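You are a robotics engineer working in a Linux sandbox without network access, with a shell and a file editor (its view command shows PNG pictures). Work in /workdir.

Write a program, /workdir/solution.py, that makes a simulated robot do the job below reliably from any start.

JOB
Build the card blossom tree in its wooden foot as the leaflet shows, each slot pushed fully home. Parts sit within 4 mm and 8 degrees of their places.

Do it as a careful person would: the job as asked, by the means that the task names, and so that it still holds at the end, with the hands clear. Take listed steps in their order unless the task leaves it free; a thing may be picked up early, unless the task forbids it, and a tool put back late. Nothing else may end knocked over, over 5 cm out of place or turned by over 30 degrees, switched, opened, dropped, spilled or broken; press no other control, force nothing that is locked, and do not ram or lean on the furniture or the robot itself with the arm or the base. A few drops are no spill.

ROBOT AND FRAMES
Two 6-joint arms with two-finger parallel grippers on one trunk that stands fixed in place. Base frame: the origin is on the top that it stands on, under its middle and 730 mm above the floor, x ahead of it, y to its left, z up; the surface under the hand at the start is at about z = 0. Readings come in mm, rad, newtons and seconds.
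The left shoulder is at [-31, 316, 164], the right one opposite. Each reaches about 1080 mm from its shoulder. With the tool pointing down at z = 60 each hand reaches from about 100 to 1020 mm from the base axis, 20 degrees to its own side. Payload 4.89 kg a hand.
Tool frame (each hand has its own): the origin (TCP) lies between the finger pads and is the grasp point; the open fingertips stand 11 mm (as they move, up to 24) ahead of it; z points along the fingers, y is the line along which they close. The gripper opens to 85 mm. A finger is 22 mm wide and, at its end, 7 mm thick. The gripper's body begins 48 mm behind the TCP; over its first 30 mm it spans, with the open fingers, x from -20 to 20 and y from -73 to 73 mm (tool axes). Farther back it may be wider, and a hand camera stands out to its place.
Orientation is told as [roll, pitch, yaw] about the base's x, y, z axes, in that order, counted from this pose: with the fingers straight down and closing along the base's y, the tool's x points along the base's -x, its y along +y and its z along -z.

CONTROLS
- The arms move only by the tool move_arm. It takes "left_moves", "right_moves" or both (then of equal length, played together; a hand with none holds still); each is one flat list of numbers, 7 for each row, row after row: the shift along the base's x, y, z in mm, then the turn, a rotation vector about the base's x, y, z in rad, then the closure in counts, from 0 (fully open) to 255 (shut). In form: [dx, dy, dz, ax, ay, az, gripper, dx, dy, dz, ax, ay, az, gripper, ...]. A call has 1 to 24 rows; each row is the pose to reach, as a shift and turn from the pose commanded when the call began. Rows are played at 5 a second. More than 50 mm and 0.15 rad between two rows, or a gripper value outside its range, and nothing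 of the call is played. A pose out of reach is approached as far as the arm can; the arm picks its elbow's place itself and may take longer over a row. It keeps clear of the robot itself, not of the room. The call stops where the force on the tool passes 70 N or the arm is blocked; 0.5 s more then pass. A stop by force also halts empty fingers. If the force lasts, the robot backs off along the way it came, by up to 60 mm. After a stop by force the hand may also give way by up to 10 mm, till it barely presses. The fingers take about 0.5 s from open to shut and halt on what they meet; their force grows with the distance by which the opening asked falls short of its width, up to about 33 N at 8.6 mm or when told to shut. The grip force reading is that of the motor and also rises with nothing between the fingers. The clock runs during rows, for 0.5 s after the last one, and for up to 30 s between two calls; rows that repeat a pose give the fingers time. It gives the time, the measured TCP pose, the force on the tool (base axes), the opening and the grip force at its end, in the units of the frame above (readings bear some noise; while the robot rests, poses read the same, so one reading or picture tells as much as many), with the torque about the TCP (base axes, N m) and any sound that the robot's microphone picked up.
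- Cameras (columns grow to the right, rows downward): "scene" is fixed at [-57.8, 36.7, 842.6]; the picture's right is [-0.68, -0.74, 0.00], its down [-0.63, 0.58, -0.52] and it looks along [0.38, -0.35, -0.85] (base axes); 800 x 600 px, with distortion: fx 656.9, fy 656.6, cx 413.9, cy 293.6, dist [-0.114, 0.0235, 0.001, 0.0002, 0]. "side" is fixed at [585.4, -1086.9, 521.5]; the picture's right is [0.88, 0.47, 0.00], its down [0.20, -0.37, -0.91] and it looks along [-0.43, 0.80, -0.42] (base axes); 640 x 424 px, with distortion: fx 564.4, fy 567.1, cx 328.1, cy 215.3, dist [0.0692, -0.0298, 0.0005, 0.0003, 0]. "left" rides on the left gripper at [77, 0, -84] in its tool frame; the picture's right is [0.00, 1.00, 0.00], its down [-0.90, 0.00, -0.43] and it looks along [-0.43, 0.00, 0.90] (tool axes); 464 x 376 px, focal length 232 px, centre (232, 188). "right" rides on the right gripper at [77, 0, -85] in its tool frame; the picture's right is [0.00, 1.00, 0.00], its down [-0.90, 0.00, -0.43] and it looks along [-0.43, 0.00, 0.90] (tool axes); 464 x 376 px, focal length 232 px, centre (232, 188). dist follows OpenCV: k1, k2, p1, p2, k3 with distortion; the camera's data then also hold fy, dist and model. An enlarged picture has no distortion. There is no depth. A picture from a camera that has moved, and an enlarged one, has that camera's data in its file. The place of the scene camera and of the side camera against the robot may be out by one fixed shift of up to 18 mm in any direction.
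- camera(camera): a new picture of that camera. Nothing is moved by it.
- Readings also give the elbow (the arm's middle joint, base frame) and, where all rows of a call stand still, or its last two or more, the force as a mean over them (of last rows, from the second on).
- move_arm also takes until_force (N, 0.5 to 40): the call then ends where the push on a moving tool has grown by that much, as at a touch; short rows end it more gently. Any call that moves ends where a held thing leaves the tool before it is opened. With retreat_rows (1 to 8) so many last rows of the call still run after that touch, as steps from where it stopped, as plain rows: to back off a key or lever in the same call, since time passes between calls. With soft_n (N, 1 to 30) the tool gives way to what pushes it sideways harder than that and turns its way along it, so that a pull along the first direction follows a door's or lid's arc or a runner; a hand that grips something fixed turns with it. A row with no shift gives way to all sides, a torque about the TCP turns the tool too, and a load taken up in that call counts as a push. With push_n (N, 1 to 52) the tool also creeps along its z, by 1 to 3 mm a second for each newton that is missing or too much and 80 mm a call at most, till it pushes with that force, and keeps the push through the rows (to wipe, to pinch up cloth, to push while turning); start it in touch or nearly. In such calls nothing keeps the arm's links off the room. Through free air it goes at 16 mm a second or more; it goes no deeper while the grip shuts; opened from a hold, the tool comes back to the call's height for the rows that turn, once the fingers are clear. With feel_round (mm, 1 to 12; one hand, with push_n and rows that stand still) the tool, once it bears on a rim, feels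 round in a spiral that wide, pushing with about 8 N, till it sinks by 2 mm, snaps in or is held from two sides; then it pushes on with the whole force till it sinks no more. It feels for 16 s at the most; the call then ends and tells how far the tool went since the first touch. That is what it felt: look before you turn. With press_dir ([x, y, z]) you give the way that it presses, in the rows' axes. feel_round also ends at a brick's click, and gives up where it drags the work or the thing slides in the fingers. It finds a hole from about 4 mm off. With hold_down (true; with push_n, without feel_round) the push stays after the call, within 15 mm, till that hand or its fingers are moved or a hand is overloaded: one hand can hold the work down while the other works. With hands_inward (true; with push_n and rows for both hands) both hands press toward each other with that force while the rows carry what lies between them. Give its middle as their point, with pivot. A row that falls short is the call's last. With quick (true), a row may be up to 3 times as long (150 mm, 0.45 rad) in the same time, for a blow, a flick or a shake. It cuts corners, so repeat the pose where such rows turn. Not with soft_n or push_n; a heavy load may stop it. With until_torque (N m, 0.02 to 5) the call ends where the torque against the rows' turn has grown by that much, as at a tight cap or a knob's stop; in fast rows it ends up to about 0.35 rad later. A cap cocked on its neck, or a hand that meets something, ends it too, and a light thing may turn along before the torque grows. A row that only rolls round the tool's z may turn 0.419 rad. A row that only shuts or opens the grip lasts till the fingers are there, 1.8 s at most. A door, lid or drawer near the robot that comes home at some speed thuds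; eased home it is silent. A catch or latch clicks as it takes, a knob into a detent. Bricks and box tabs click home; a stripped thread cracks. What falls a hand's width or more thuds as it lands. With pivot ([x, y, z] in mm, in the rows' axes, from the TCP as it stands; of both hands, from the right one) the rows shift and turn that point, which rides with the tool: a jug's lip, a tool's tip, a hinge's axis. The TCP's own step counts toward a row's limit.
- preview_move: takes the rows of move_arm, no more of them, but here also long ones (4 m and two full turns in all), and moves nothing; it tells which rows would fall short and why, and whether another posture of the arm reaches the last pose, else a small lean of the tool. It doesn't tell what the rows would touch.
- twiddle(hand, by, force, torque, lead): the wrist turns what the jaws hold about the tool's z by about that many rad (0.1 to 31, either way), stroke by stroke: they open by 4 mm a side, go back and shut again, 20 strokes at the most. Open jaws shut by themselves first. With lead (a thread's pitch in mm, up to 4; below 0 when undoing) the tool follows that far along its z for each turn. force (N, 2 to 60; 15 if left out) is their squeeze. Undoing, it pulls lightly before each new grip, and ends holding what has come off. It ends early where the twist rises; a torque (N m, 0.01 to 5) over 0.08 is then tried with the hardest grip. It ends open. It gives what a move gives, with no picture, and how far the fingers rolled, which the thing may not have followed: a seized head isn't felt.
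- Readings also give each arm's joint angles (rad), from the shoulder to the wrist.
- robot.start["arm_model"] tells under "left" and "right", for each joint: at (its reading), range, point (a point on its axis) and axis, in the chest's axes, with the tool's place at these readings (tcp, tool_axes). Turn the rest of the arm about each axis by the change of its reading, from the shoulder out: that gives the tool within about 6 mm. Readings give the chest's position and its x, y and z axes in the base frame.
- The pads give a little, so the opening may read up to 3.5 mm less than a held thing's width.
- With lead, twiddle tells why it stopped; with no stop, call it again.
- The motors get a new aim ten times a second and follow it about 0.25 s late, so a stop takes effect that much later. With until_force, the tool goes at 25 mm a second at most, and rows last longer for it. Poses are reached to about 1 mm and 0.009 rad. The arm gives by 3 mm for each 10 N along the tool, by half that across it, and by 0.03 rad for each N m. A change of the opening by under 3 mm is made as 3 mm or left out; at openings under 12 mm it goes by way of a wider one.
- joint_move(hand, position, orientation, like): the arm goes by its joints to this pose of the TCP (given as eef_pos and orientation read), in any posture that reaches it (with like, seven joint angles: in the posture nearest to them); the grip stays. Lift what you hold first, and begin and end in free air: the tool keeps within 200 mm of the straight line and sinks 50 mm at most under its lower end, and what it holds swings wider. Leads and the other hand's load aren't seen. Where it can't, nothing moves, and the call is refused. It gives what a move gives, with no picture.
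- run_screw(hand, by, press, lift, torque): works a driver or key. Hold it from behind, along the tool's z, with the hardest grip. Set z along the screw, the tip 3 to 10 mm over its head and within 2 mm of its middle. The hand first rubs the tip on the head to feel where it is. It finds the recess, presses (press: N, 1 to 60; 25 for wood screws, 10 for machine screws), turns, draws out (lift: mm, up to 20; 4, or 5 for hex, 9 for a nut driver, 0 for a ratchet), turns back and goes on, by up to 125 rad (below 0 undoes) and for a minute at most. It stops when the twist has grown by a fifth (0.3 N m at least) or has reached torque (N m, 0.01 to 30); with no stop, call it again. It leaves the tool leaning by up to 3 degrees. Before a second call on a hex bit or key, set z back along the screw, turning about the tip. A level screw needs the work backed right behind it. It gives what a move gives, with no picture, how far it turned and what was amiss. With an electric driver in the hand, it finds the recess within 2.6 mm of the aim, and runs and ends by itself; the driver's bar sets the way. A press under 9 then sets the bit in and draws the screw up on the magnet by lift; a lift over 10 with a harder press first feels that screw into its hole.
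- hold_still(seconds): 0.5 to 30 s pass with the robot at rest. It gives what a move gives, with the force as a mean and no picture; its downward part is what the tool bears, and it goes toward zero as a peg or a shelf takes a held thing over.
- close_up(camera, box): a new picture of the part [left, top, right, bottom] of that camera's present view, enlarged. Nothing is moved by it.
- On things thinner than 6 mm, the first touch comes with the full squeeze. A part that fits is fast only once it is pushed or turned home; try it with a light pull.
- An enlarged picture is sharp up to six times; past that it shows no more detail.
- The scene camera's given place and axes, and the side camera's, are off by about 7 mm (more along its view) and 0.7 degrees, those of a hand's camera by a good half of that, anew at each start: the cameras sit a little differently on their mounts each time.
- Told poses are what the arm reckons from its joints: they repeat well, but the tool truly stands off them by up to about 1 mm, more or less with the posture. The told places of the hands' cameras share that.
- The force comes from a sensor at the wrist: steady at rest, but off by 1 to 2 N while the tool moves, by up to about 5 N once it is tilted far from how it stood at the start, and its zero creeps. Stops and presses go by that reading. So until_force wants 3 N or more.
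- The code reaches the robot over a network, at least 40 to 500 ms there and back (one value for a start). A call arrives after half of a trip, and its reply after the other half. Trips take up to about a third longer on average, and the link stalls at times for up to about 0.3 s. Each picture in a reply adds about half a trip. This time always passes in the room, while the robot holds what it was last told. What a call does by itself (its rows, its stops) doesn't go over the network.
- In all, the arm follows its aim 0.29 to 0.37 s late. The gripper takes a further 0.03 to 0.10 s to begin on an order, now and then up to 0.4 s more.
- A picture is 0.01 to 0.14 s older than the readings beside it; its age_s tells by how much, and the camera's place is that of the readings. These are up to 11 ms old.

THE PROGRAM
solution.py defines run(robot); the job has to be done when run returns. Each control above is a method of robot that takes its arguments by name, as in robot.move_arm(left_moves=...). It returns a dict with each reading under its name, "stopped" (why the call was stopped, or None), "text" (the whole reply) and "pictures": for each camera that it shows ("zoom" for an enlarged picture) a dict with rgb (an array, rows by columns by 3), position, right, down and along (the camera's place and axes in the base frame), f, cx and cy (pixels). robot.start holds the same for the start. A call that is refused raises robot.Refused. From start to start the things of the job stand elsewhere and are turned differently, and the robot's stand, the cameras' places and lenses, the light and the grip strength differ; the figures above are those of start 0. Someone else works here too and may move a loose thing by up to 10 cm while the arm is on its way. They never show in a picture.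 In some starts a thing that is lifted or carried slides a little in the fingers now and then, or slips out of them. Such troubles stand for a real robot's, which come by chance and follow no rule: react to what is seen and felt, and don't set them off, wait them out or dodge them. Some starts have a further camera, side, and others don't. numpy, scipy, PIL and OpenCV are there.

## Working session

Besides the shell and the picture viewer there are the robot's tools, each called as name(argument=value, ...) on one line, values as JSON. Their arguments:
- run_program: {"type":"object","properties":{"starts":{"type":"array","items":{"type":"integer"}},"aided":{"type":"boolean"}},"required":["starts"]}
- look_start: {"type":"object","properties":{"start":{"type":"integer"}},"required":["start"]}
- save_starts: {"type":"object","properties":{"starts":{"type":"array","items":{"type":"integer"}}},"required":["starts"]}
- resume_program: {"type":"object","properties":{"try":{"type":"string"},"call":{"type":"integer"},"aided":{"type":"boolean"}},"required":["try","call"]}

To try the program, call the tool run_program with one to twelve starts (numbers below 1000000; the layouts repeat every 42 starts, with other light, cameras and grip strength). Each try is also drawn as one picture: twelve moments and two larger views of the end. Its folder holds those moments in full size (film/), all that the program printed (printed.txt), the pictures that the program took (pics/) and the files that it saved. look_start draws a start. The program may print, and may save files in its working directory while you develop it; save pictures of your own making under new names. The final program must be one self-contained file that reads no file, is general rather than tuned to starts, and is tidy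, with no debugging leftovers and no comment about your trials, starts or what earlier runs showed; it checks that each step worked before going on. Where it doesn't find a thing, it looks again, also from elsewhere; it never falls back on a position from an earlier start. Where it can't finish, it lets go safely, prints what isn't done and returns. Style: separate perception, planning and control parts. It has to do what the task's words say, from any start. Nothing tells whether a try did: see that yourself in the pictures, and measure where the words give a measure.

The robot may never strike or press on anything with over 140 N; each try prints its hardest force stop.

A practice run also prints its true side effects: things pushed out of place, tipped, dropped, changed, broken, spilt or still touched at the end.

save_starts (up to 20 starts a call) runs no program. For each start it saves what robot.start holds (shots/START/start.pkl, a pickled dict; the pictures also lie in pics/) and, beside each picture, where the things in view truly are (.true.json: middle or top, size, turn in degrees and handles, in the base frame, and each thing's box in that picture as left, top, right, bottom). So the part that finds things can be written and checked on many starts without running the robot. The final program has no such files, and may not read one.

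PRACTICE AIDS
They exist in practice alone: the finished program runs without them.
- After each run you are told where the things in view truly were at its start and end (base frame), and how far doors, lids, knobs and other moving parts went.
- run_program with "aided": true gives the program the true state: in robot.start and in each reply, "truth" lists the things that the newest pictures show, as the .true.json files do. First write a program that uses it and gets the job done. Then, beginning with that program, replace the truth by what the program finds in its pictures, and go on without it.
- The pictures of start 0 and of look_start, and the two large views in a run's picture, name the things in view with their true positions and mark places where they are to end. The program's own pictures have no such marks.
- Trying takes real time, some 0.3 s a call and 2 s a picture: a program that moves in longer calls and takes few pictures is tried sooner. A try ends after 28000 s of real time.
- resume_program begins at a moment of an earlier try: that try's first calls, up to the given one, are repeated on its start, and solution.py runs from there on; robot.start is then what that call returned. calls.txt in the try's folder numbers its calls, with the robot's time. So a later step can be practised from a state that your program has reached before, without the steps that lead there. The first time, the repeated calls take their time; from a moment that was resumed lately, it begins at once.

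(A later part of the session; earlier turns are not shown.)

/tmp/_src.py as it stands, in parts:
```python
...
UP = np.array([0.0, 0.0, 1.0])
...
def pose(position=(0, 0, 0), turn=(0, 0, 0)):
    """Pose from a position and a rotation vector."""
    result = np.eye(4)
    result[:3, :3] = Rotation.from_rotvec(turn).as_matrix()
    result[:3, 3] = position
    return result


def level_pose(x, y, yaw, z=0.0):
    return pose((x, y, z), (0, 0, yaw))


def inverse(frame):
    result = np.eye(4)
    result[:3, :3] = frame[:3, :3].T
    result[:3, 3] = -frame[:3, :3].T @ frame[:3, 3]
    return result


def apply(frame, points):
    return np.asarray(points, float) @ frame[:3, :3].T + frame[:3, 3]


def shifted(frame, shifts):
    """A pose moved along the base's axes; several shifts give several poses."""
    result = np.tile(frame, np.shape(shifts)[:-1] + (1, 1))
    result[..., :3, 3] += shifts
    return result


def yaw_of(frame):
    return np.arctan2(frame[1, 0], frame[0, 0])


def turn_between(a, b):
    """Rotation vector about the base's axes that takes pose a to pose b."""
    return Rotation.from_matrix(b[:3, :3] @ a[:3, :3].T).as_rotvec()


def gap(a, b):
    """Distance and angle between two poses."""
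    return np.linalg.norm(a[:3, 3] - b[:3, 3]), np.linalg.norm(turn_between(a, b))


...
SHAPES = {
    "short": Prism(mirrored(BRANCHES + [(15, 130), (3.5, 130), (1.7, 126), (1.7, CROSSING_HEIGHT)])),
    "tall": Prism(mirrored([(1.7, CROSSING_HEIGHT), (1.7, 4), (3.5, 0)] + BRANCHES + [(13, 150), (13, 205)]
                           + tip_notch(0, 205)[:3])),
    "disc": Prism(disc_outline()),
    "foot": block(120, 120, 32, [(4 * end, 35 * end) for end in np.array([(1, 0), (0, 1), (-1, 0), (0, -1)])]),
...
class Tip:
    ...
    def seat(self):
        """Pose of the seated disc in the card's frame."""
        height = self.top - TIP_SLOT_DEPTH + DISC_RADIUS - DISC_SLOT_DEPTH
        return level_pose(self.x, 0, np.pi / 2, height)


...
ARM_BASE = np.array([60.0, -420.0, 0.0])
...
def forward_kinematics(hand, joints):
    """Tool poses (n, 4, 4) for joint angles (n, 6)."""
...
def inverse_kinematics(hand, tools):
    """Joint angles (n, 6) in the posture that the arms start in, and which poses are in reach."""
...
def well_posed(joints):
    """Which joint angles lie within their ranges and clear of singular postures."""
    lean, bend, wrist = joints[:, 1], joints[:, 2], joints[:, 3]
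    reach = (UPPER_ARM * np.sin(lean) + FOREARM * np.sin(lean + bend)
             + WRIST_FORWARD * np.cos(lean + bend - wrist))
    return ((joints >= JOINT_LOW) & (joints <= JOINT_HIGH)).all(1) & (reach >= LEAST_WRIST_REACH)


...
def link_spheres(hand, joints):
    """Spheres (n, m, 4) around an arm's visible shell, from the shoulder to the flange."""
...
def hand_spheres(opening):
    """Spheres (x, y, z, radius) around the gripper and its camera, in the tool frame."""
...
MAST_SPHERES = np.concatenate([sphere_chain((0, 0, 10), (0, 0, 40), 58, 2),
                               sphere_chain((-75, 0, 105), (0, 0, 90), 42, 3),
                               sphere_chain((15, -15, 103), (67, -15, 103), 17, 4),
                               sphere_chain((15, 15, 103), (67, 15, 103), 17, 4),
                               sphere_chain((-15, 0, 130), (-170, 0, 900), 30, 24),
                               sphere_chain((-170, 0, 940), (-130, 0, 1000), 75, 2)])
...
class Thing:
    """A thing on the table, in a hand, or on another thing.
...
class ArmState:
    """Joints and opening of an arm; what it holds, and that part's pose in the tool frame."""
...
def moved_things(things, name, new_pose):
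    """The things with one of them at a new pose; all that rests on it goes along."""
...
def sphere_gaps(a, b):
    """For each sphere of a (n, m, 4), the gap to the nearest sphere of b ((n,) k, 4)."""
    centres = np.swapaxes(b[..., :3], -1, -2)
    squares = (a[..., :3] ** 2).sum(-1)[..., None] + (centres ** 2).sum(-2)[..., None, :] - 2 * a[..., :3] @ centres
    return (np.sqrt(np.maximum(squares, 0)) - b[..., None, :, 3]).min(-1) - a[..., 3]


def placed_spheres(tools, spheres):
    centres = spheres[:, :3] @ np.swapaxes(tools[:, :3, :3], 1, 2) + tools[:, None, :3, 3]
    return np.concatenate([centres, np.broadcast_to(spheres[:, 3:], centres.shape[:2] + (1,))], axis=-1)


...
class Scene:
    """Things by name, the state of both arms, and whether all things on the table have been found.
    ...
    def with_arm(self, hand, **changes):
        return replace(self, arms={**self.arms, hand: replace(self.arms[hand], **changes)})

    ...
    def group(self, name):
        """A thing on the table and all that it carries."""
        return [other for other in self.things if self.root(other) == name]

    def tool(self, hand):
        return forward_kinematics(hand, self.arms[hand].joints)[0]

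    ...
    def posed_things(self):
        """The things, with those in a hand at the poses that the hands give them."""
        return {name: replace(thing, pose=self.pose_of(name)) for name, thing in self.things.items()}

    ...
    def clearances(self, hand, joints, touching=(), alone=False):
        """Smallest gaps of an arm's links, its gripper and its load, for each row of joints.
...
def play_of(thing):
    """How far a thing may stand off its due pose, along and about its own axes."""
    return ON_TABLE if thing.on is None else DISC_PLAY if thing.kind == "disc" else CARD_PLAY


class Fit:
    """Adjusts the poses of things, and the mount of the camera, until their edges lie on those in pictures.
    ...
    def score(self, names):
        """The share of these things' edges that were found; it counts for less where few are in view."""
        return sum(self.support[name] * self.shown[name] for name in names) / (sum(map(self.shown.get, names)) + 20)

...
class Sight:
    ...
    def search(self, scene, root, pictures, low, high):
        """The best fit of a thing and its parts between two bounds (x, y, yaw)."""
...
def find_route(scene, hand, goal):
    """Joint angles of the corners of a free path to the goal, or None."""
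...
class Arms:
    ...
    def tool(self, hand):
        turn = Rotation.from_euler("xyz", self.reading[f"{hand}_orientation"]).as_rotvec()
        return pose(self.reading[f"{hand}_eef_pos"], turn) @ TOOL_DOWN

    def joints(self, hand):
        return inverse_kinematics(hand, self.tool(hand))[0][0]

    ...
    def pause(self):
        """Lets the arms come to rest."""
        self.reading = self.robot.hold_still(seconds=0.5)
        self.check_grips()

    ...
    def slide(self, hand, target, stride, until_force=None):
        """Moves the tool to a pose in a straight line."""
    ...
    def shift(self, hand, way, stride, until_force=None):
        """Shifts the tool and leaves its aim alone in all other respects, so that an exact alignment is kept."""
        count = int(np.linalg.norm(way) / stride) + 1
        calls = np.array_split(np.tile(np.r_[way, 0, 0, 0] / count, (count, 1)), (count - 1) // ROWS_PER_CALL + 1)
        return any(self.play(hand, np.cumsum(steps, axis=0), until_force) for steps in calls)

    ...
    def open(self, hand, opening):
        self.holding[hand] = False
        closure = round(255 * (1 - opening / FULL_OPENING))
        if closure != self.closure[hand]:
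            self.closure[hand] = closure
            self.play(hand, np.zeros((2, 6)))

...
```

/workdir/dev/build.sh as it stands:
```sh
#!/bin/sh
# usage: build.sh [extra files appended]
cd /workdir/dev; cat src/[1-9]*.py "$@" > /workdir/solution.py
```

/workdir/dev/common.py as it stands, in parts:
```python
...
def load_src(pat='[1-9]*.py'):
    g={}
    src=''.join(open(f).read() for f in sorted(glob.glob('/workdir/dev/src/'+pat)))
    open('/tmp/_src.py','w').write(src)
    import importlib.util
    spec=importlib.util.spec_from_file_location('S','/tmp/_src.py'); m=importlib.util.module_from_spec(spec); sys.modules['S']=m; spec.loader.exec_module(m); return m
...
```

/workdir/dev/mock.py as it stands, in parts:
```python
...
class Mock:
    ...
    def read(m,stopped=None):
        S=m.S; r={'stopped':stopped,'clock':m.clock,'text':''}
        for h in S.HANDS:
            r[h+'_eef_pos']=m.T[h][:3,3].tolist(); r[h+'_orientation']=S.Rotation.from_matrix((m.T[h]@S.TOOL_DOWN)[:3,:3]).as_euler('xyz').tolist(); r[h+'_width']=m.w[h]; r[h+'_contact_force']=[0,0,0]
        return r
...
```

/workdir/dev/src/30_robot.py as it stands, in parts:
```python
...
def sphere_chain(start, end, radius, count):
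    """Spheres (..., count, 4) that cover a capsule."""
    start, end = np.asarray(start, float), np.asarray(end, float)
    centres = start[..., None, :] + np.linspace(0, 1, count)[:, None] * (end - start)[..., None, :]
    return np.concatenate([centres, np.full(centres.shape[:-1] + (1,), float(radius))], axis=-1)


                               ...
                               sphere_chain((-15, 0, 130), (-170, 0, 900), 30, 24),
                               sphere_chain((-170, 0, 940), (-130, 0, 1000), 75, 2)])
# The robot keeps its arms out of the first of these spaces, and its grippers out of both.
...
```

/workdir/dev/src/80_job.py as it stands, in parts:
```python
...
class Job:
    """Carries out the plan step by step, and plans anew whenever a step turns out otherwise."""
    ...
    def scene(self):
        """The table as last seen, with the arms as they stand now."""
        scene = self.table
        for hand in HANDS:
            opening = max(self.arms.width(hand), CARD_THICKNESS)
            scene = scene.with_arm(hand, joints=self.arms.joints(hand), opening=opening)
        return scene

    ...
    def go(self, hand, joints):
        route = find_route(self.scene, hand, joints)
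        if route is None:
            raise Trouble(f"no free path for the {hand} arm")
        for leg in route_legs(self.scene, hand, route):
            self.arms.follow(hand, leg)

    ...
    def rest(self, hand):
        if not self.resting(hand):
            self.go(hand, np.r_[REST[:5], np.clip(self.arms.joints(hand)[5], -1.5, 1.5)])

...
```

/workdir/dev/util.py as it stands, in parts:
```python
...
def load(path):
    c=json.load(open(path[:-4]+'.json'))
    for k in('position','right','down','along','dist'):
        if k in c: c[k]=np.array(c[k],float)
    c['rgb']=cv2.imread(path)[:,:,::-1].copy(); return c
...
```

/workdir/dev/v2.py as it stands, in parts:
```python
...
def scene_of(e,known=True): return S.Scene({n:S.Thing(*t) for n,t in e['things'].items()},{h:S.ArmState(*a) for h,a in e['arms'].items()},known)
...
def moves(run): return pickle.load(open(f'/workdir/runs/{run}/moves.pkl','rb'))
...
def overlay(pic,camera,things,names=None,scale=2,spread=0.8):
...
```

View /tmp/o.png

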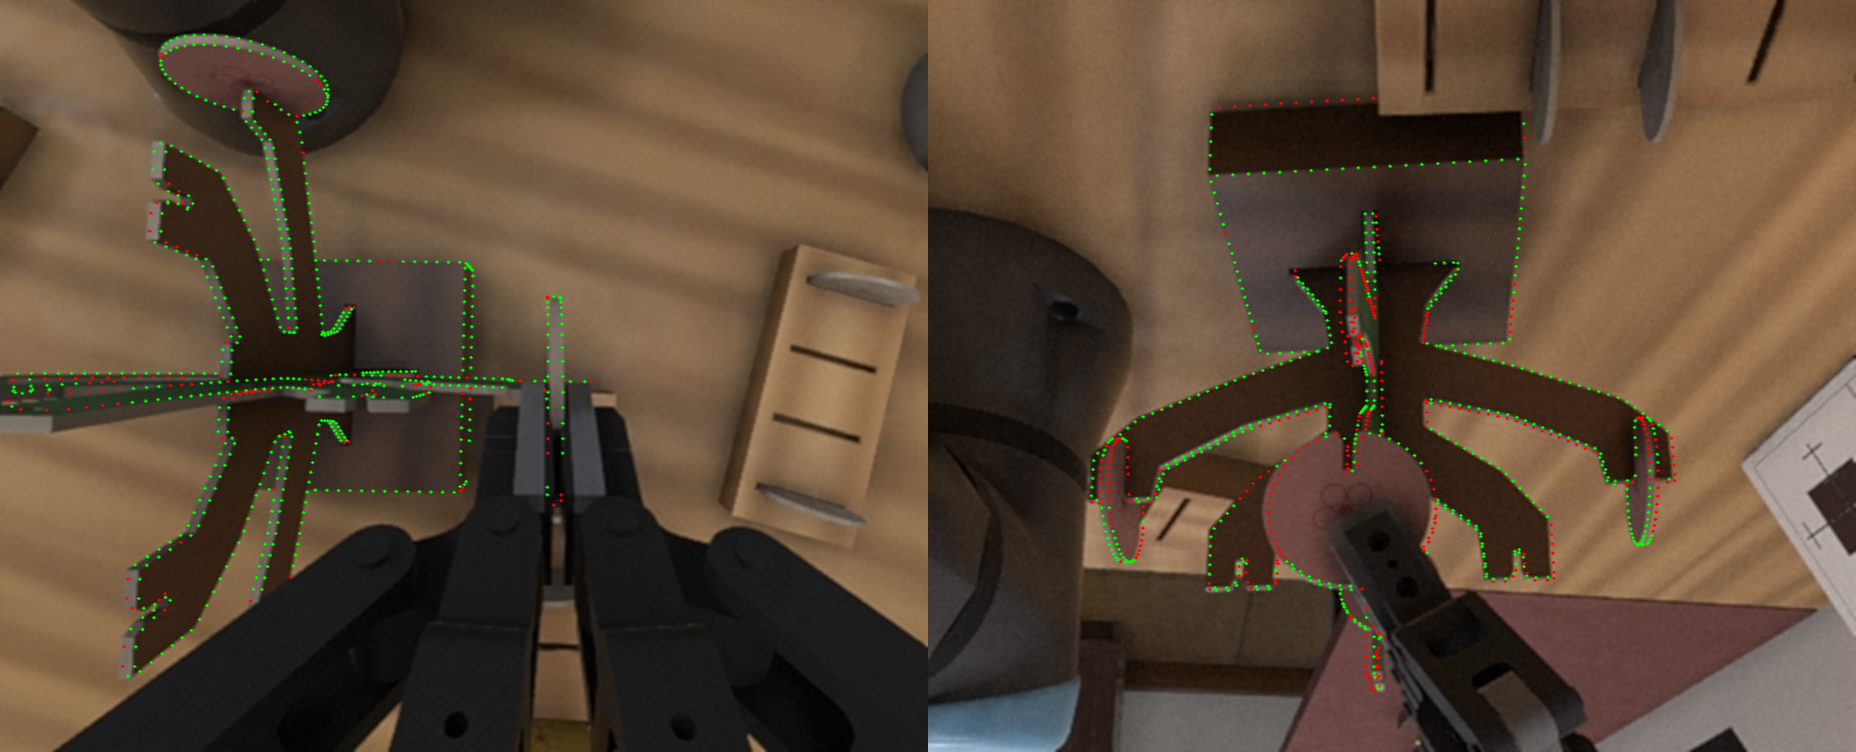

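```bash
cd /workdir/dev; cat src/50_edges.py
```

```text
# ======================================================================================
# Perception: matching the edges of known shapes to pictures
# ======================================================================================

COLOUR_AXES = np.array([[1 / 3, 1 / 3, 1 / 3], [1.0, -1.0, 0.0], [0.4, 0.4, -0.8]], np.float32).T
DIRECTIONS = 8
FIRM = 1e-4
CAMERA_SLACK = np.array([0.4, 0.4, 0.4, 0.0015, 0.0015, 0.0015])
MOUNT_ERROR = np.array([4.0, 4.0, 4.0, 0.008, 0.008, 0.008])
ON_TABLE = np.array([30.0, 30.0, FIRM, FIRM, FIRM, 0.3])
CARD_PLAY = np.array([0.5, 0.3, 0.1, 0.015, 0.002, 0.007])
DISC_PLAY = np.array([0.5, 0.5, 0.2, 0.02, 0.005, 0.01])
EDGE_NOISE = 1.2
SEARCH_STEP = np.array([12.0, 12.0, 0.13])


class Picture:
    """A picture from a hand's camera, with the robot as it stood then."""

    def __init__(self, data, hand, scene):
        self.hand = hand
        self.told = np.eye(4)
        self.told[:3] = np.c_[data["right"], data["down"], data["along"], data["position"]]
        self.focal, self.centre = data["f"], np.array([data["cx"], data["cy"]]) - 0.5
        self.colours = cv2.GaussianBlur(np.log(data["rgb"].astype(np.float32) + 12) @ COLOUR_AXES, (0, 0), 0.7)
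        self.size = np.array(self.colours.shape[1::-1])
        self.slopes = [cv2.Sobel(self.colours, -1, *order, scale=1 / 8) for order in ((1, 0), (0, 1))]
        self.grain = np.median(np.linalg.norm(np.dstack(self.slopes), axis=-1))
        robot = np.concatenate([MAST_SPHERES] + [scene.arm_spheres(arm, shell_only=True) for arm in HANDS])
        self.robot = robot[np.linalg.norm(robot[:, :3] - self.told[:3, 3], axis=1) > robot[:, 3] + 15]

    def project(self, camera, points, tangents):
        """Pixels of edge points, the edges' directions there in pixels per mm, and the points' depths."""
        local, along = apply(inverse(camera), points), tangents @ camera[:3, :3]
        depth = np.maximum(local[..., 2:], 1.0)
        flat = local[..., :2] / depth
        return flat * self.focal + self.centre, (along[..., :2] - flat * along[..., 2:]) * self.focal / depth, depth

    def contains(self, pixels, border=3):
        return ((pixels > border) & (pixels < self.size - 1 - border)).all(-1)

    def unhidden(self, camera, things, name, points):
        """Which points of a thing neither the robot nor any thing hides."""
        eye = camera[:3, 3]
        clear = self.contains(self.project(camera, points, points)[0]) & ~spheres_hide(self.robot, eye, points)
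        for other, thing in things.items():
            into = inverse(thing.pose)
            margin = -0.7 if other in (name, things[name].on) else 0.3
            clear[clear] = ~thing.shape.hides(apply(into, eye), apply(into, points[clear]), margin)
        return clear

    def visible_edges(self, camera, things, name):
        """Which edge points of a thing should show."""
        thing = things[name]
        edges = thing.shape.edges
        facing = (edges.faces * unit(apply(inverse(thing.pose), camera[:3, 3]) - edges.points)[:, None]).sum(-1)
        shown = (facing.max(1) > 0.04) & (edges.creases | (facing.min(1) <= 0.04))
        shown[shown] = self.unhidden(camera, things, name, apply(thing.pose, edges.points[shown]))
        return shown

    def edge_offsets(self, pixels, normals, spreads):
        """How far along its normal each expected edge is found, and how sure that is (0 to 1)."""
        reach = int(min(2.5 * spreads.max(), 30)) + 2
        steps = np.arange(-reach, reach + 1)
        tangents = normals @ np.array([[0, 1], [-1, 0]])
        lines = pixels[:, None] + steps[:, None] * normals[:, None]
        taps = [(lines + shift * tangents[:, None]).astype(np.float32) for shift in (-1.5, 0, 1.5)]
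        slopes = np.stack([sum(cv2.remap(slope, tap, None, cv2.INTER_LINEAR) for tap in taps) / 3
                           for slope in self.slopes], axis=-1)
        across, along = (np.linalg.norm((slopes * way[:, None, None]).sum(-1), axis=-1) for way in (normals, tangents))
        before, middle, behind = across[:, :-2], across[:, 1:-1], across[:, 2:]
        peaks = (middle > before) & (middle >= behind) & (middle > 1.5 * along[:, 1:-1])
        offsets = steps[1:-1] + peaks * 0.5 * (behind - before) / np.maximum(2 * middle - before - behind, 1e-9)
        strengths = peaks * middle ** 4 / (middle ** 4 + (2 * self.grain) ** 4)
        masses = strengths * np.exp(-0.5 * (offsets / spreads[:, None]) ** 2)
        total = masses.sum(1)
        return (masses * offsets).sum(1) / np.maximum(total, 1e-9), total / (total + 0.25)

    def directed_edges(self):
        """For each of several directions, a map of the edges that run that way."""
        x, y = self.slopes
        doubled = cv2.GaussianBlur(np.dstack([(y * y - x * x).sum(-1), -2 * (x * y).sum(-1)]), (0, 0), 1.0)
        power = np.linalg.norm(doubled, axis=-1)
        angles = 2 * np.pi * np.arange(DIRECTIONS) / DIRECTIONS
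        aligned = np.maximum(unit(doubled) @ np.array([np.cos(angles), np.sin(angles)], np.float32), 0) ** 2
        return aligned * (power / (power + (3 * self.grain) ** 2))[..., None]

    def votes(self, camera, points, tangents, tolerance):
        """For each set of edge points (n, m, 3): how well edges agree within a tolerance in mm, and the share in view."""
        radius = round(tolerance * self.focal / max(abs(camera[2, 3]), 150))
        near = cv2.dilate(self.directed_edges, cv2.getStructuringElement(cv2.MORPH_ELLIPSE, (2 * radius + 1,) * 2))
        near -= near.mean(-1, keepdims=True)
        pixels, runs, _ = self.project(camera, points, tangents)
        columns, rows = np.moveaxis(np.clip(pixels + 0.5, 0, self.size - 1).astype(int), -1, 0)
        directions = np.round(np.arctan2(runs[..., 1], runs[..., 0]) * DIRECTIONS / np.pi).astype(int) % DIRECTIONS
        inside = self.contains(pixels)
        return np.array([(near[rows, columns, directions] * inside).mean(-1), inside.mean(-1)])


def spheres_hide(spheres, eye, points):
    rays, centres = points - eye, spheres[:, :3] - eye
    lengths = np.linalg.norm(rays, axis=1, keepdims=True)
    ahead = rays / lengths @ centres.T
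    nearest = np.clip(ahead, 0, lengths)
    return ((centres ** 2).sum(1) - 2 * nearest * ahead + nearest ** 2 < spheres[:, 3] ** 2).any(1)


def twist_of(frame):
    return np.r_[frame[:3, 3], Rotation.from_matrix(frame[:3, :3]).as_rotvec()]


def twist_rows(frame, points, pulls):
    """How edge offsets change as a frame shifts along its own axes and turns about them."""
    pulls = pulls @ frame[:3, :3]
    return np.c_[pulls, np.cross(apply(inverse(frame), points), pulls)]


def play_of(thing):
    """How far a thing may stand off its due pose, along and about its own axes."""
    return ON_TABLE if thing.on is None else DISC_PLAY if thing.kind == "disc" else CARD_PLAY


class Fit:
    """Adjusts the poses of things, and the mount of the camera, until their edges lie on those in pictures.

    play tells for each thing to be adjusted how far it may stand off its due pose. Afterwards,
    support tells for each of them the share of its edges that were found, and shown how many
    edge points should have been visible.
    """

    def __init__(self, things, play, pictures, mount, mount_play=np.full(6, FIRM)):
        self.things, self.play, self.pictures = dict(things), play, pictures
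        self.first_poses = {name: things[name].pose for name in play}
        self.first_mount = self.mount = mount
        self.mount_play = mount_play
        self.slack = [np.eye(4)] * len(pictures)
        self.support, self.shown = {}, {}

    def camera(self, index):
        return self.pictures[index].told @ self.mount @ self.slack[index]

    def run(self, spreads):
        """Fits from coarse to fine; each spread tells in mm how far off an edge is expected."""
        for spread in spreads:
            shown = [{name: picture.visible_edges(self.camera(index), self.things, name) for name in self.play}
                     for index, picture in enumerate(self.pictures)]
            for _ in range(3):
                self.improve(shown, spread)
        return self

    def score(self, names):
        """The share of these things' edges that were found; it counts for less where few are in view."""
        return sum(self.support[name] * self.shown[name] for name in names) / (sum(map(self.shown.get, names)) + 20)

    def carriers(self, name):
        """A thing and those beneath it, as far as they are being adjusted."""
        return [name] + self.carriers(self.things[name].on) if name in self.play else []

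    def deviations(self):
        """How far each thing, each picture's camera and the mount stand off their due poses, and how far they may."""
        offsets = []
        for name in self.play:
            thing = self.things[name]
            due = self.things[thing.on].pose @ thing.seat if thing.on in self.things else self.first_poses[name]
            offsets.append(inverse(due) @ thing.pose)
        offsets += self.slack + [inverse(self.first_mount) @ self.mount]
        allowed = [*self.play.values()] + [CAMERA_SLACK] * len(self.slack) + [self.mount_play]
        return np.concatenate([twist_of(offset) for offset in offsets]), np.concatenate(allowed)

    def measure(self, index, shown, spread):
        """For the edge points in a picture: their things, their offsets, their weights and the rows of the fit."""
        picture, camera, names = self.pictures[index], self.camera(index), list(self.play)
        owners = np.repeat(np.arange(len(names)), [shown[name].sum() for name in names])
        things = [(self.things[name].pose, self.things[name].shape.edges, shown[name]) for name in names]
        points = np.concatenate([apply(frame, edges.points[chosen]) for frame, edges, chosen in things])
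        tangents = np.concatenate([edges.tangents[chosen] @ frame[:3, :3].T for frame, edges, chosen in things])
        pixels, runs, depth = picture.project(camera, points, tangents)
        normals, scales = unit(runs[:, ::-1] * (1, -1)), picture.focal / depth
        offsets, sureness = picture.edge_offsets(pixels, normals, np.maximum(spread * scales[:, 0], 0.8))
        pulls = scales * np.c_[normals, -(normals * (pixels - picture.centre)).sum(1) / picture.focal] @ camera[:3, :3].T
        rows = np.zeros((len(points), len(names) + len(self.pictures) + 1, 6))
        rows[:, -1] = rows[:, len(names) + index] = -twist_rows(camera, points, pulls)
        for number, name in enumerate(names):
            own = owners == number
            for carrier in self.carriers(name):
                rows[own, names.index(carrier)] = twist_rows(self.things[carrier].pose, points[own], pulls[own])
        return owners, offsets, sureness, np.minimum(np.linalg.norm(runs, axis=1), 1), rows.reshape(len(points), -1)

    def improve(self, shown, spread):
        """One step of weighted least squares."""
        deviations, allowed = self.deviations()
        matrix, vector = np.diag(allowed ** -2.0), -deviations / allowed ** 2
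        found, expected = np.zeros((2, len(self.play)))
        for index, chosen in enumerate(shown):
            if any(mask.any() for mask in chosen.values()):
                owners, offsets, sureness, lengths, rows = self.measure(index, chosen, spread)
                weighted = rows.T * (sureness * lengths / EDGE_NOISE ** 2)
                matrix, vector = matrix + weighted @ rows, vector + weighted @ offsets
                found += np.bincount(owners, sureness * lengths, len(found))
                expected += np.bincount(owners, lengths, len(found))
        self.support, self.shown = dict(zip(self.play, found / (expected + 1))), dict(zip(self.play, expected))
        twists = allowed * np.linalg.solve(matrix * np.outer(allowed, allowed), vector * allowed)
        changes = [pose(twist[:3], twist[3:]) for twist in twists.reshape(-1, 6)]
        for name, change in zip(self.play, changes):
            self.things = moved_things(self.things, name, self.things[name].pose @ change)
        self.slack = [slack @ change for slack, change in zip(self.slack, changes[len(self.play):])]
        self.mount = self.mount @ changes[-1]


def telling_edges(things, names):
    """Edge points of these things that show from above, and their directions, shuffled, in the first one's frame."""
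    points, tangents = [], []
    for name in names:
        edges, frame = things[name].shape.edges, inverse(things[names[0]].pose) @ things[name].pose
        placed = apply(frame, edges.points)
        chosen = edges.creases & (placed[:, 2] > 2 * things[names[0]].shape.half[2] - 1)
        chosen |= (name == "leaflet") & (edges.faces[..., 0].min(1) < -0.5)
        points.append(placed[chosen][::1 if name == names[0] else 3])
        tangents.append((edges.tangents[chosen] @ frame[:3, :3].T)[::1 if name == names[0] else 3])
    points, tangents = np.concatenate(points), np.concatenate(tangents)
    order = np.random.default_rng(0).permutation(len(points))
    return points[order], tangents[order]


def grid_of_places(low, high):
    """Places (x, y, yaw) between two bounds."""
    return np.stack(np.meshgrid(*map(np.arange, low, high, SEARCH_STEP)), axis=-1).reshape(-1, 3)


def likely_places(views, edges, places):
    """The three best places on and between those of a grid for a thing with these edges.

    A view is a picture and the pose of its camera.
    """
    step = SEARCH_STEP
    neighbours = np.array(list(itertools.product((-1, 0, 1), repeat=3)))
    for level in range(4):
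        used = [column[:120 if level else 60] for column in edges]
        scores = np.concatenate([place_scores(views, used, batch, 0.6 * step[0] + 1.5)
                                 for batch in np.array_split(places, len(places) // 12000 + 1)])
        best = distinct(places[np.argsort(-scores)], 1.2 * step if level < 3 else (25, 25, 0.4), 300 >> level)
        step = step / 2
        places = (best[:, None] + neighbours * step).reshape(-1, 3)
    return best[:3]


def place_scores(views, edges, places, tolerance):
    turns = np.swapaxes(Rotation.from_euler("z", places[:, 2:]).as_matrix(), 1, 2)
    points = edges[0] @ turns + (places * (1, 1, 0))[:, None]
    votes, in_view = sum(picture.votes(camera, points, edges[1] @ turns, tolerance) for picture, camera in views)
    return votes / (in_view + 0.7)


def distinct(places, spacing, count):
    """The first places of a list that do not lie within a spacing of an earlier one."""
    kept = []
    places = places[:40 * count]
    while len(places) and len(kept) < count:
        kept.append(places[0])
        places = places[(np.abs(places - places[0]) > spacing).any(1)]
    return np.array(kept)
```

```bash
cd /workdir/dev; ./py <<'E' | cut -c1-250
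run='027_start124'
L=log(run)
def fit(e,P,things,spreads):
    sc=scene_of(e); g=sc.group('foot')
    return S.Fit(things,{n:S.play_of(things[n]) for n in g},[P],e['mount']).run(spreads),g
for n in (279,288,301,310,466):
    e=[e for e in L if e['n']==n][0]; P=pic(run,e); th=scene_of(e).posed_things()
    out=[f"{n} init {S.apply(th['tall'].pose,(-105,0,125))[0]:.1f}"]
    for lean,sp in [(0,S.FROM_NEAR),(0,(0.8,0.4))]+[(l,(1.5,0.8,0.4)) for l in (-0.02,0,0.02)]:
        t=th if lean==0 and sp!=(1.5,0.8,0.4) else S.moved_things(th,'tall',th['foot'].pose@th['tall'].seat@S.pose(turn=(lean,0,0)))
        f,g=fit(e,P,t,sp); out.append(f"{S.apply(f.things['tall'].pose,(-105,0,125))[0]:.1f}/{f.support['tall']:.2f}/{f.score(g):.3f}")
    print(*out,sep='  ')
E
```

```text
279 init 215.2  213.6/0.52/0.639  216.1/0.67/0.685  216.0/0.67/0.682  216.1/0.67/0.684  212.0/0.55/0.636
288 init 213.6  212.6/0.59/0.646  212.9/0.59/0.645  215.9/0.44/0.587  216.0/0.69/0.685  212.8/0.60/0.649
301 init 212.6  212.9/0.57/0.646  212.9/0.61/0.656  215.7/0.65/0.674  216.0/0.68/0.681  212.8/0.57/0.645
310 init 212.9  211.9/0.58/0.642  212.1/0.56/0.641  216.6/0.42/0.582  215.3/0.66/0.680  212.0/0.57/0.642
466 init 212.5  212.9/0.57/0.654  213.0/0.60/0.662  216.1/0.67/0.689  216.2/0.68/0.690  212.8/0.56/0.653
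```

```bash
cd /workdir/dev; ./py <<'E' | cut -c1-250
run='027_start86'
L=log(run)
print([(e['n'],e['hand'][0],e['by'][1],round(float(e.get('score',0)),2)) for e in L if 90<e['n']<176])
for e in L:
    if 'fit' in e and e['root']=='foot' and e['n']<190: print(e['n'],e['fit']['foot'][:2,3],round(np.degrees(S.yaw_of(e['fit']['foot'])),1))
ims=[]
for n in (126,129,131):
    e=min(L,key=lambda e:abs(e['n']-n)); P=pic(run,e); sc=scene_of(e)
    ims.append(overlay(P,P.told@e['mount'],sc.posed_things(),sc.group('foot')+['tall'],scale=1.4))
cv2.imwrite('/tmp/o.png',np.hstack(ims))
E
```

```text
[(93, 'l', 'approach', 0.0), (96, 'l', 'look', 0.67), (108, 'l', 'look', 0.66), (112, 'l', 'approach', 0.0), (115, 'l', 'look', 0.51), (126, 'l', 'approach', 0.0), (129, 'l', 'look', 0.23), (130, 'l', 'look', 0.0), (131, 'l', 'look', 0.27), (135, 'l'
82 [ 204.11 -331.39] -20.8
90 [ 204.89 -331.48] -20.9
96 [ 205.51 -331.68] -20.9
108 [ 220.33 -294.8 ] -1.3
129 [ 220.81 -294.14] -1.9
131 [ 220.89 -293.72] -2.0
155 [ 220.7 -293.2] -1.3
157 [ 220.95 -293.3 ] -2.0
169 [ 220.52 -294.2 ] -1.1
171 [ 220.65 -293.95] -1.2
182 [ 220.74 -294.08] -1.4
```

View /tmp/o.png

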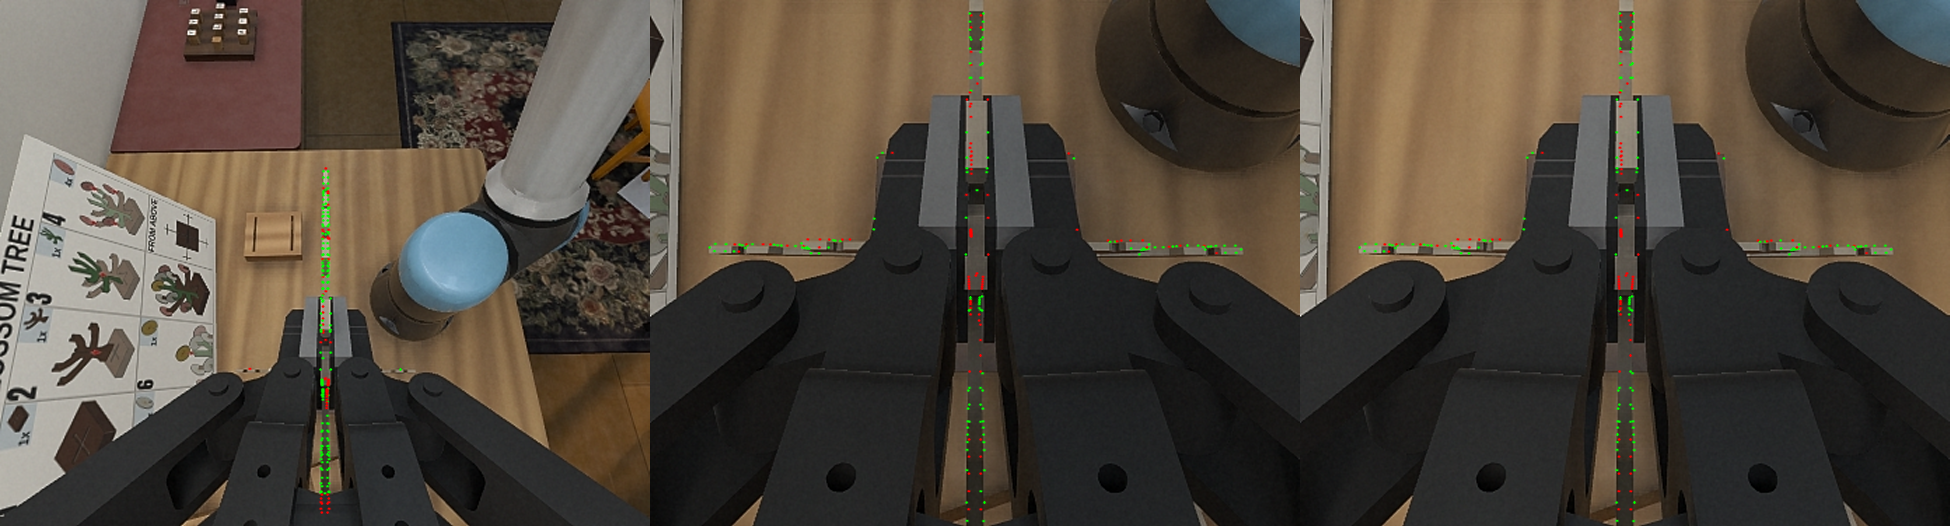

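```bash
cd /workdir/dev; ./py <<'E' | cut -c1-250
rows=[]
for s in range(0,45):
    if s==36: continue
    d=pickle.load(open(f'/workdir/shots/{s}/start.pkl','rb')); p=d['pictures']['scene']
    rows.append(f"{s}:{np.round(p['position']).astype(int).tolist()}{'H' if 'head' in d['text'] else ''}".replace(' ',''))
print(*rows[:15]); print(*rows[15:30]); print(*rows[30:])
for r in (115,119,104,92):
    print(r,json.load(open(f'/workdir/runs/027_start{r}/pics/000_scene.json'))['position'] if os.path.exists(f'/workdir/runs/027_start{r}/pics/000_scene.json') else None, [t for t in moves(f'027_start{r}')[0]['text']])
d=pickle.load(open('/workdir/shots/0/start.pkl','rb')); print(d.keys())
D=pickle.load(open('/workdir/runs/020_start40/prev.pkl','rb')); print([t for *_,t in D if 'fall' in t][0][:600]); print([t for *_,t in D if 'every row' in t][0][:300])
E
```

```text
0:[-58,37,843] 1:[-234,152,756] 2:[521,-1261,864] 3:[438,-963,673] 4:[-203,219,628] 5:[-211,391,1111] 6:[250,154,928] 7:[-244,213,704] 8:[357,-1064,646] 9:[375,-1004,659] 10:[-203,276,701] 11:[390,362,938] 12:[15,178,886] 13:[327,-860,622] 14:[194,-7
15:[410,570,932] 16:[448,-1247,845] 17:[-86,195,897] 18:[-22,-796,666] 19:[-246,286,756] 20:[-362,443,825] 21:[83,-714,722] 22:[-29,-1123,1050] 23:[-81,213,729] 24:[285,-1395,836] 25:[10,192,784] 26:[-57,223,846] 27:[-96,-44,823]H 28:[408,556,608] 29
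30:[-9,-667,666] 31:[319,296,840] 32:[375,-1026,611] 33:[264,-1065,713] 34:[80,-868,664] 35:[-116,145,827] 37:[-106,22,1296] 38:[359,347,896] 39:[-135,172,779] 40:[-41,199,791] 41:[112,288,793] 42:[9,173,787] 43:[353,-983,658] 44:[-169,247,692]
115 [-205.3, 296.9, 1102.6] []
119 [-562.9, 388.7, 1439.9] []
104 [-112.2, -73.8, 833.1] ['head pan, tilt: [-0.997, 0.949]']
92 [-83.9, 195.6, 753.3] []
dict_keys(['stopped', 'text', 'clock', 'left_eef_pos', 'left_orientation', 'left_contact_force', 'left_ft_torque', 'left_width', 'left_grip_force', 'left_joint angles', 'left_elbow', 'right_eef_pos', 'right_orientation', 'right_contact_force', 'right
left hand would fall short: row 22, 23, 24 (row 22: the arm would meet the robot's body; short by 12.0 mm and 0.0 rad; no clear posture reaches the last pose from here; it does with the tool turned by [-0.087, 0.244, -0.07] rad about the base axes)
every row is in reach
```

```bash
cd /workdir/dev; ./py <<'E'
import base64
L=log('027_start119'); e=[e for e in L if e['n']>77][0]
E=dict(things=e['things'],arms=e['arms'])
open('x_probe2.py','w').write('\nimport pickle,base64,re\nE=pickle.loads(base64.b64decode("%s"))\n'%base64.b64encode(pickle.dumps(E)).decode()+'''
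def run(robot):
    job=Job(robot); arms=job.arms; arms.closure={'left':255,'right':204}
    job.table=Scene({n:Thing(*t) for n,t in E['things'].items()},{h:ArmState(*a) for h,a in E['arms'].items()})
    hold=job.table.arms['left'].hold; outline=SHAPES['tall'].edges.points
    # head limiter by previews
    hub=np.array([0.9,-0.1,1.0,0.9,np.pi/2,0.0]); job.go('left',hub); origin=arms.tool('left'); rng=np.random.default_rng(0); out=[]
    while len(out)<250:
        q=np.array([rng.uniform(1.0,2.3),rng.uniform(-0.5,0.5),rng.uniform(0.5,1.7),0,rng.uniform(0.8,2.3),rng.uniform(-2,2)]); q[3]=q[1]+q[2]+rng.uniform(-0.8,0.8)
        if not well_posed(q[None])[0]: continue
        sp=np.r_[link_spheres('left',q)[0],placed_spheres(forward_kinematics('left',q),hand_spheres(3.))[0]]
        if sphere_gaps(sp[None],np.array([[-150,0,880,60.]])).min()>0: continue
        Q=np.linspace(hub,q,25)[1:]; rows=[np.r_[t[:3,3]-origin[:3,3],turn_between(origin,t),255] for t in forward_kinematics('left',Q)]
        out.append((Q,robot.preview_move(left_moves=np.ravel(rows).tolist())['text']))
    pickle.dump(out,open('prev.pkl','wb'))
    job.rest('left')
    for heading in (-0.1,):
        job.go('right',np.r_[heading,-0.6,0.5,-0.1,np.pi/2,0.0])
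        ahead=np.array([np.cos(heading),np.sin(heading),0]); side=np.cross(UP,ahead); sh=ARM_BASE+164*UP
        for z,lat in ((164,30),(164,55),(164,75),(164,95),(135,55),(195,55),(135,75),(164,138)):
            done=False
            for flip,tilt in itertools.product((1,-1),(0.45,0.25,0.6,0.1)):
                card=level_pose(0,0,heading+(flip<0)*np.pi)@pose(turn=(0,-flip*tilt,0)); P=apply(card,outline); tip=P[np.argmin(P@ahead)]
                start=shifted(card,ARM_BASE+115*ahead+lat*side+z*UP-tip)@inverse(hold)
                J,ok=inverse_kinematics('left',shifted(start,np.outer((0,-75),ahead)))
                if ok.all() and np.min(job.scene.clearances('left',J[:1]))>6 and np.min(job.scene.clearances('left',J[1:])[:2])>0 and find_route(job.scene,'left',J[0]) is not None:
                    job.go('left',J[0])
                    try: hit=arms.shift('left',-75*ahead,2.0,3.0)
                    except Trouble as t: hit=str(t)
                    txt=re.findall(r'the \\w+ [\\w ]+ leant[^\\n]*',arms.reading['text']); arms.pause()
                    P=apply(arms.tool('left')@hold,outline)-sh; r=np.hypot(P@ahead,P[:,2]); i=np.argmin(r)
                    print('z',z,'lat',(P[i]@side).round(),'ahead',(P[i]@ahead).round(),'dz',P[i,2].round(),'r',r[i].round(1),hit,txt,arms.reading['left_contact_force'],arms.reading['left_width'])
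                    arms.slide('left',start,10.0); done=True; break
            if not done: print(z,lat,'none')
''')
E
./build.sh x_probe2.py
```

```text
(no output)
```

resume_program(try="027_start119", call=77)

```text
start 119: the program crashed; ended at 230 s after 254 calls; force stops 0; side effects: trunk tall is still touched; picture: runs/028_start119/film.png
truly, at the start (base frame, mm): tree foot middle [219.0, -260.0, 16.0], turned -5.0 degrees; short trunk card middle [186.0, -575.0, 93.0], turned -62.0 degrees; tall trunk card middle [248.0, -542.0, 113.0], turned -62.0 degrees; blossom disc middle [152.0, -114.0, 35.0], turned -82.0 degrees; blossom disc middle [189.0, -108.0, 35.0], turned -82.0 degrees; blossom disc middle [227.0, -103.0, 35.0], turned -82.0 degrees; blossom disc middle [265.0, -97.0, 35.0], turned -82.0 degrees; blossom disc middle [302.0, -92.0, 35.0], turned -82.0 degrees; blossom disc middle [116.0, -4.0, 35.0], turned -81.0 degrees; blossom disc middle [154.0, 2.0, 35.0], turned -81.0 degrees; blossom disc middle [191.0, 8.0, 35.0], turned -81.0 degrees; blossom disc middle [229.0, 14.0, 35.0], turned -81.0 degrees; leaflet middle [510.0, -276.0, 133.0], turned -83.0 degrees; middle post middle [325.0, 142.0, 72.0], turned 90.0 degrees; blossom rack middle [227.0, -103.0, 12.0], turned -82.0 degrees
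truly, at the end (base frame, mm): tree foot middle [219.0, -260.0, 16.0], turned -5.0 degrees; short trunk card middle [185.0, -575.0, 93.0], turned -62.0 degrees; tall trunk card middle [-165.0, 299.0, 568.0], turned -120.0 degrees; blossom disc middle [152.0, -114.0, 35.0], turned -82.0 degrees; blossom disc middle [189.0, -108.0, 35.0], turned -82.0 degrees; blossom disc middle [227.0, -103.0, 35.0], turned -82.0 degrees; blossom disc middle [265.0, -97.0, 35.0], turned -82.0 degrees; blossom disc middle [302.0, -92.0, 35.0], turned -82.0 degrees; blossom disc middle [116.0, -4.0, 35.0], turned -81.0 degrees; blossom disc middle [154.0, 2.0, 35.0], turned -81.0 degrees; blossom disc middle [191.0, 8.0, 35.0], turned -81.0 degrees; blossom disc middle [229.0, 14.0, 35.0], turned -81.0 degrees
Traceback (most recent call last):
  File "solution.py", line 2165, in run
    job.go('right',np.r_[heading,-0.6,0.5,-0.1,np.pi/2,0.0])
    ~~~~~~^^^^^^^^^^^^^^^^^^^^^^^^^^^^^^^^^^^^^^^^^^^^^^^^^^
  File "solution.py", line 1855, in go
    raise Trouble(f"no free path for the {hand} arm")
<run_path>.Trouble: no free path for the right arm
```

```bash
cd /workdir/dev; ./py <<'E' | cut -c1-200
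import re,collections
D=pickle.load(open('/workdir/runs/028_start119/prev.pkl','rb')); B=[]; F=[]; cnt=collections.Counter()
def sph(q): return np.r_[S.link_spheres('left',q)[0],S.placed_spheres(S.forward_kinematics('left',q),S.hand_spheres(3.))[0]]
for Q,txt in D:
    m=re.search(r'\(row (\d+): ([^;]*); short by ([\d.]+) mm',txt)
    if not m: F+=list(Q[::2]); cnt['free']+=1; continue
    cnt[m.group(2)]+=1; r=int(m.group(1))-1; F+=list(Q[:r][::-2])
    if 'body' in m.group(2): B.append(Q[r])
print(cnt)
SF=np.array([sph(q) for q in F]); SB=np.array([sph(q) for q in B])
from scipy.optimize import minimize
def gaps(X,c): return (np.linalg.norm(X[...,:3]-c,axis=-1)-X[...,3]).min(1)
best=None
for c in S.itertools.product(range(-200,-79,20),(-20,0,20),range(820,981,20)):
    b=gaps(SB,np.array(c)); f=gaps(SF,np.array(c)); r=np.percentile(b,99)
    v=(f<r).mean()
    if best is None or v<best[0]: best=(v,c,r,b.max(),np.percentile(b,[0,10,50,90]),f.min())
print(best)
g=S.sphere_gaps(SB,S.MAST_SPHERES).min(1); print('old model gaps at blocked',np.percentile(g,[0,10,50,90,100]))
print(gaps(sph(np.array([1.468,-0.026,1.07,1.353,1.936,0.82]))[None],np.array(best[1])))
E
```

```text
Counter({"the arm would meet the robot's body": 240, 'free': 10})
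(np.float64(0.20479098168154064), (-200, -20, 820), np.float64(150.7128266254026), np.float64(159.21979164941126), array([ 40.25,  76.9 , 107.1 , 128.08]), np.float64(49.45363957500757))
old model gaps at blocked [-45.3  -31.42  -5.2   29.82  48.14]
[120.37]
```

```bash
cd /workdir/dev; ./py <<'E' | cut -c1-200
import re,collections
D=pickle.load(open('/workdir/runs/028_start119/prev.pkl','rb')); B=[]; F=[]
def sph(q): return np.r_[S.link_spheres('left',q)[0],S.placed_spheres(S.forward_kinematics('left',q),S.hand_spheres(3.))[0]]
for Q,txt in D:
    m=re.search(r'\(row (\d+): ([^;]*); short by ([\d.]+) mm',txt)
    if not m: F+=list(Q[::2]); continue
    r=int(m.group(1))-1; F+=list(Q[:r][::-2])
    d=S.gap(*S.forward_kinematics('left',Q[r-1:r+1]))[0]; B.append(Q[r-1]+np.clip(1-float(m.group(3))/d,0,1)*(Q[r]-Q[r-1]))
SF=np.array([sph(q) for q in F]); SB=np.array([sph(q) for q in B])
base=S.MAST_SPHERES[:-2]
g0b=S.sphere_gaps(SB,base).min(1); g0f=S.sphere_gaps(SF,base).min(1)
print('mast only',np.percentile(g0b,[0,10,50,90,100]),g0f.min())
from scipy.optimize import differential_evolution
def model(p): return np.array([[p[0],y,p[2],p[3]] for y in (-p[1],0,p[1])]+[[p[4],0,p[5],p[6]]])
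def cost(p):
    b=np.minimum(g0b,S.sphere_gaps(SB,model(p)).min(1)); return np.mean(np.where(b>0,8*b,-b))
r=differential_evolution(cost,[(-220,-60),(0,100),(760,980),(20,140),(-220,-40),(600,1000),(20,140)],maxiter=40,popsize=8,seed=1,tol=1e-3)
b=np.minimum(g0b,S.sphere_gaps(SB,model(r.x)).min(1)); print(r.x,r.fun,np.percentile(b,[0,10,50,90,99,100]))
E
```

```text
mast only [-30.42 -23.78   7.8   47.23  65.87] -30.41731756409883
[ -85.48   15.07  858.03   20.   -187.32  886.08   62.39] 15.441469388292244 [-35.13 -27.44 -14.87  -1.33   2.88   4.02]
```

```bash
cd /workdir/dev; python - <<'E'
import re
s=open('x_probe2.py').read()
a=s.index("    # head limiter"); b=s.index("    for heading in")
s=s[:a]+s[b:]
s=s.replace("np.r_[heading,-0.6,0.5,-0.1,np.pi/2,0.0]","np.r_[heading,-0.3,0.7,0.4,np.pi/2,0.0]").replace("for heading in (-0.1,)","for heading in (-0.45,)")
open('x_probe2.py','w').write(s)
s=open('src/30_robot.py').read()
s=s.replace("sphere_chain((-170, 0, 940), (-130, 0, 1000), 75, 2)])","sphere_chain((-170, 0, 880), (-160, 0, 940), 125, 2)])")
open('src/30_robot.py','w').write(s)
E
./build.sh x_probe2.py; cat > /tmp/dry.py <<'E'
import sys; sys.path.insert(0,'/workdir/dev')
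from mock import *
import runpy
G=runpy.run_path('/workdir/solution.py'); S=types.SimpleNamespace(**G); S0=load_src()
m=Mock(S0,35)
for h in S.HANDS: m.T[h]=S.forward_kinematics(h,S.REST)[0]
m.w={'left':2.9,'right':17}; m.start=m.read()
def mv(**kw):
    h='left' if 'left_moves' in kw else 'right'; r=np.reshape(kw[h+'_moves'],(-1,7))[-1]; T0=m.T[h]; T=S.pose(T0[:3,3]+r[:3],r[3:6]); T[:3,:3]=T[:3,:3]@T0[:3,:3]; m.T[h]=T; return m.read()
m.move_arm=mv
S.run(m)
E
OMP_NUM_THREADS=1 python /tmp/dry.py 2>&1 | tail -12 | cut -c1-150
```

```text
164 30 none
164 55 none
164 75 none
164 95 none
135 55 none
195 55 none
135 75 none
164 138 none
```

```bash
cd /workdir/dev; ./py <<'E' | cut -c1-200
L=log('027_start119'); e=[e for e in L if e['n']>77][0]; sc=scene_of(e); hold=sc.arms['left'].hold; outline=S.SHAPES['tall'].edges.points
for heading in (-0.2,0.2,0.6,-2.0,-2.6,-2.9):
  for sign in (1,-1):
    for qq in ([-0.3,0.9,0.6],[-0.1,0.3,0.2]):
        s2=sc.with_arm('right',joints=np.r_[heading,qq,np.pi/2,0])
        ahead=sign*np.array([np.cos(heading),np.sin(heading),0]); side=sign*np.cross(S.UP,ahead); res=[]
        for z,lat in ((164,55),(135,55),(164,95)):
            best=-99
            for flip,tilt,sw in S.itertools.product((1,-1),(0.45,0.25,0.6,0.1),(0,0.4,-0.4)):
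                card=S.level_pose(0,0,heading+sw+(flip*sign<0)*np.pi)@S.pose(turn=(0,-flip*tilt,0)); P=S.apply(card,outline); tip=P[np.argmin(P@ahead)]
                start=S.shifted(card,S.ARM_BASE+115*ahead+lat*side+z*S.UP-tip)@S.inverse(hold)
                J,ok=S.inverse_kinematics('left',S.shifted(start,np.outer((0,-65),ahead)))
                if ok.all(): best=max(best,min(np.min(s2.clearances('left',J[:1])),np.min(s2.clearances('left',J[1:])[:2])))
            res.append(round(best))
        if max(res)>-10: print(heading,sign,qq,res,S.well_posed(s2.arms['right'].joints[None]))
E
```

```text
-0.2 1 [-0.3, 0.9, 0.6] [53, 55, 39] [ True]
-0.2 1 [-0.1, 0.3, 0.2] [53, 46, 39] [ True]
-0.2 -1 [-0.1, 0.3, 0.2] [-34, -39, -6] [ True]
0.2 1 [-0.3, 0.9, 0.6] [54, 50, 40] [ True]
0.2 1 [-0.1, 0.3, 0.2] [55, 46, 40] [ True]
0.6 1 [-0.3, 0.9, 0.6] [54, 50, 40] [ True]
0.6 1 [-0.1, 0.3, 0.2] [55, 50, 40] [ True]
-2.0 -1 [-0.3, 0.9, 0.6] [34, 5, 34] [ True]
-2.0 -1 [-0.1, 0.3, 0.2] [52, 29, 40] [ True]
-2.6 -1 [-0.3, 0.9, 0.6] [40, 25, 35] [ True]
-2.6 -1 [-0.1, 0.3, 0.2] [52, 43, 40] [ True]
-2.9 -1 [-0.3, 0.9, 0.6] [48, 37, 35] [ True]
-2.9 -1 [-0.1, 0.3, 0.2] [53, 52, 38] [ True]
```

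```bash
cd /workdir/dev; python - <<'E'
s=open('x_probe2.py').read()
s=s.replace("np.r_[heading,-0.3,0.7,0.4,np.pi/2,0.0]","np.r_[heading,-0.1,0.3,0.2,np.pi/2,0.0]").replace("for heading in (-0.45,)","for heading in (0.2,)")
s=s.replace("for flip,tilt in itertools.product((1,-1),(0.45,0.25,0.6,0.1))","for sw,flip,tilt in itertools.product((0,0.4,-0.4),(1,-1),(0.45,0.25,0.6,0.1))").replace("heading+(flip<0)","heading+sw+(flip<0)").replace("np.outer((0,-75),ahead)","np.outer((0,-65),ahead)").replace("-75*ahead","-65*ahead")
open('x_probe2.py','w').write(s)
E
./build.sh x_probe2.py; OMP_NUM_THREADS=1 python /tmp/dry.py 2>&1 | tail -12 | cut -c1-150
```

```text
z 164 lat 30.0 ahead 50.0 dz -0.0 r 50.0 False [] [0, 0, 0] 2.9
z 164 lat 55.0 ahead 50.0 dz -0.0 r 50.0 False [] [0, 0, 0] 2.9
z 164 lat 75.0 ahead 50.0 dz -0.0 r 50.0 False [] [0, 0, 0] 2.9
z 164 lat 95.0 ahead 50.0 dz -0.0 r 50.0 False [] [0, 0, 0] 2.9
z 135 lat 55.0 ahead 50.0 dz -29.0 r 57.8 False [] [0, 0, 0] 2.9
z 195 lat 54.0 ahead 53.0 dz 26.0 r 58.5 False [] [0, 0, 0] 2.9
z 135 lat 75.0 ahead 50.0 dz -29.0 r 57.8 False [] [0, 0, 0] 2.9
z 164 lat 138.0 ahead 50.0 dz -0.0 r 50.0 False [] [0, 0, 0] 2.9
```

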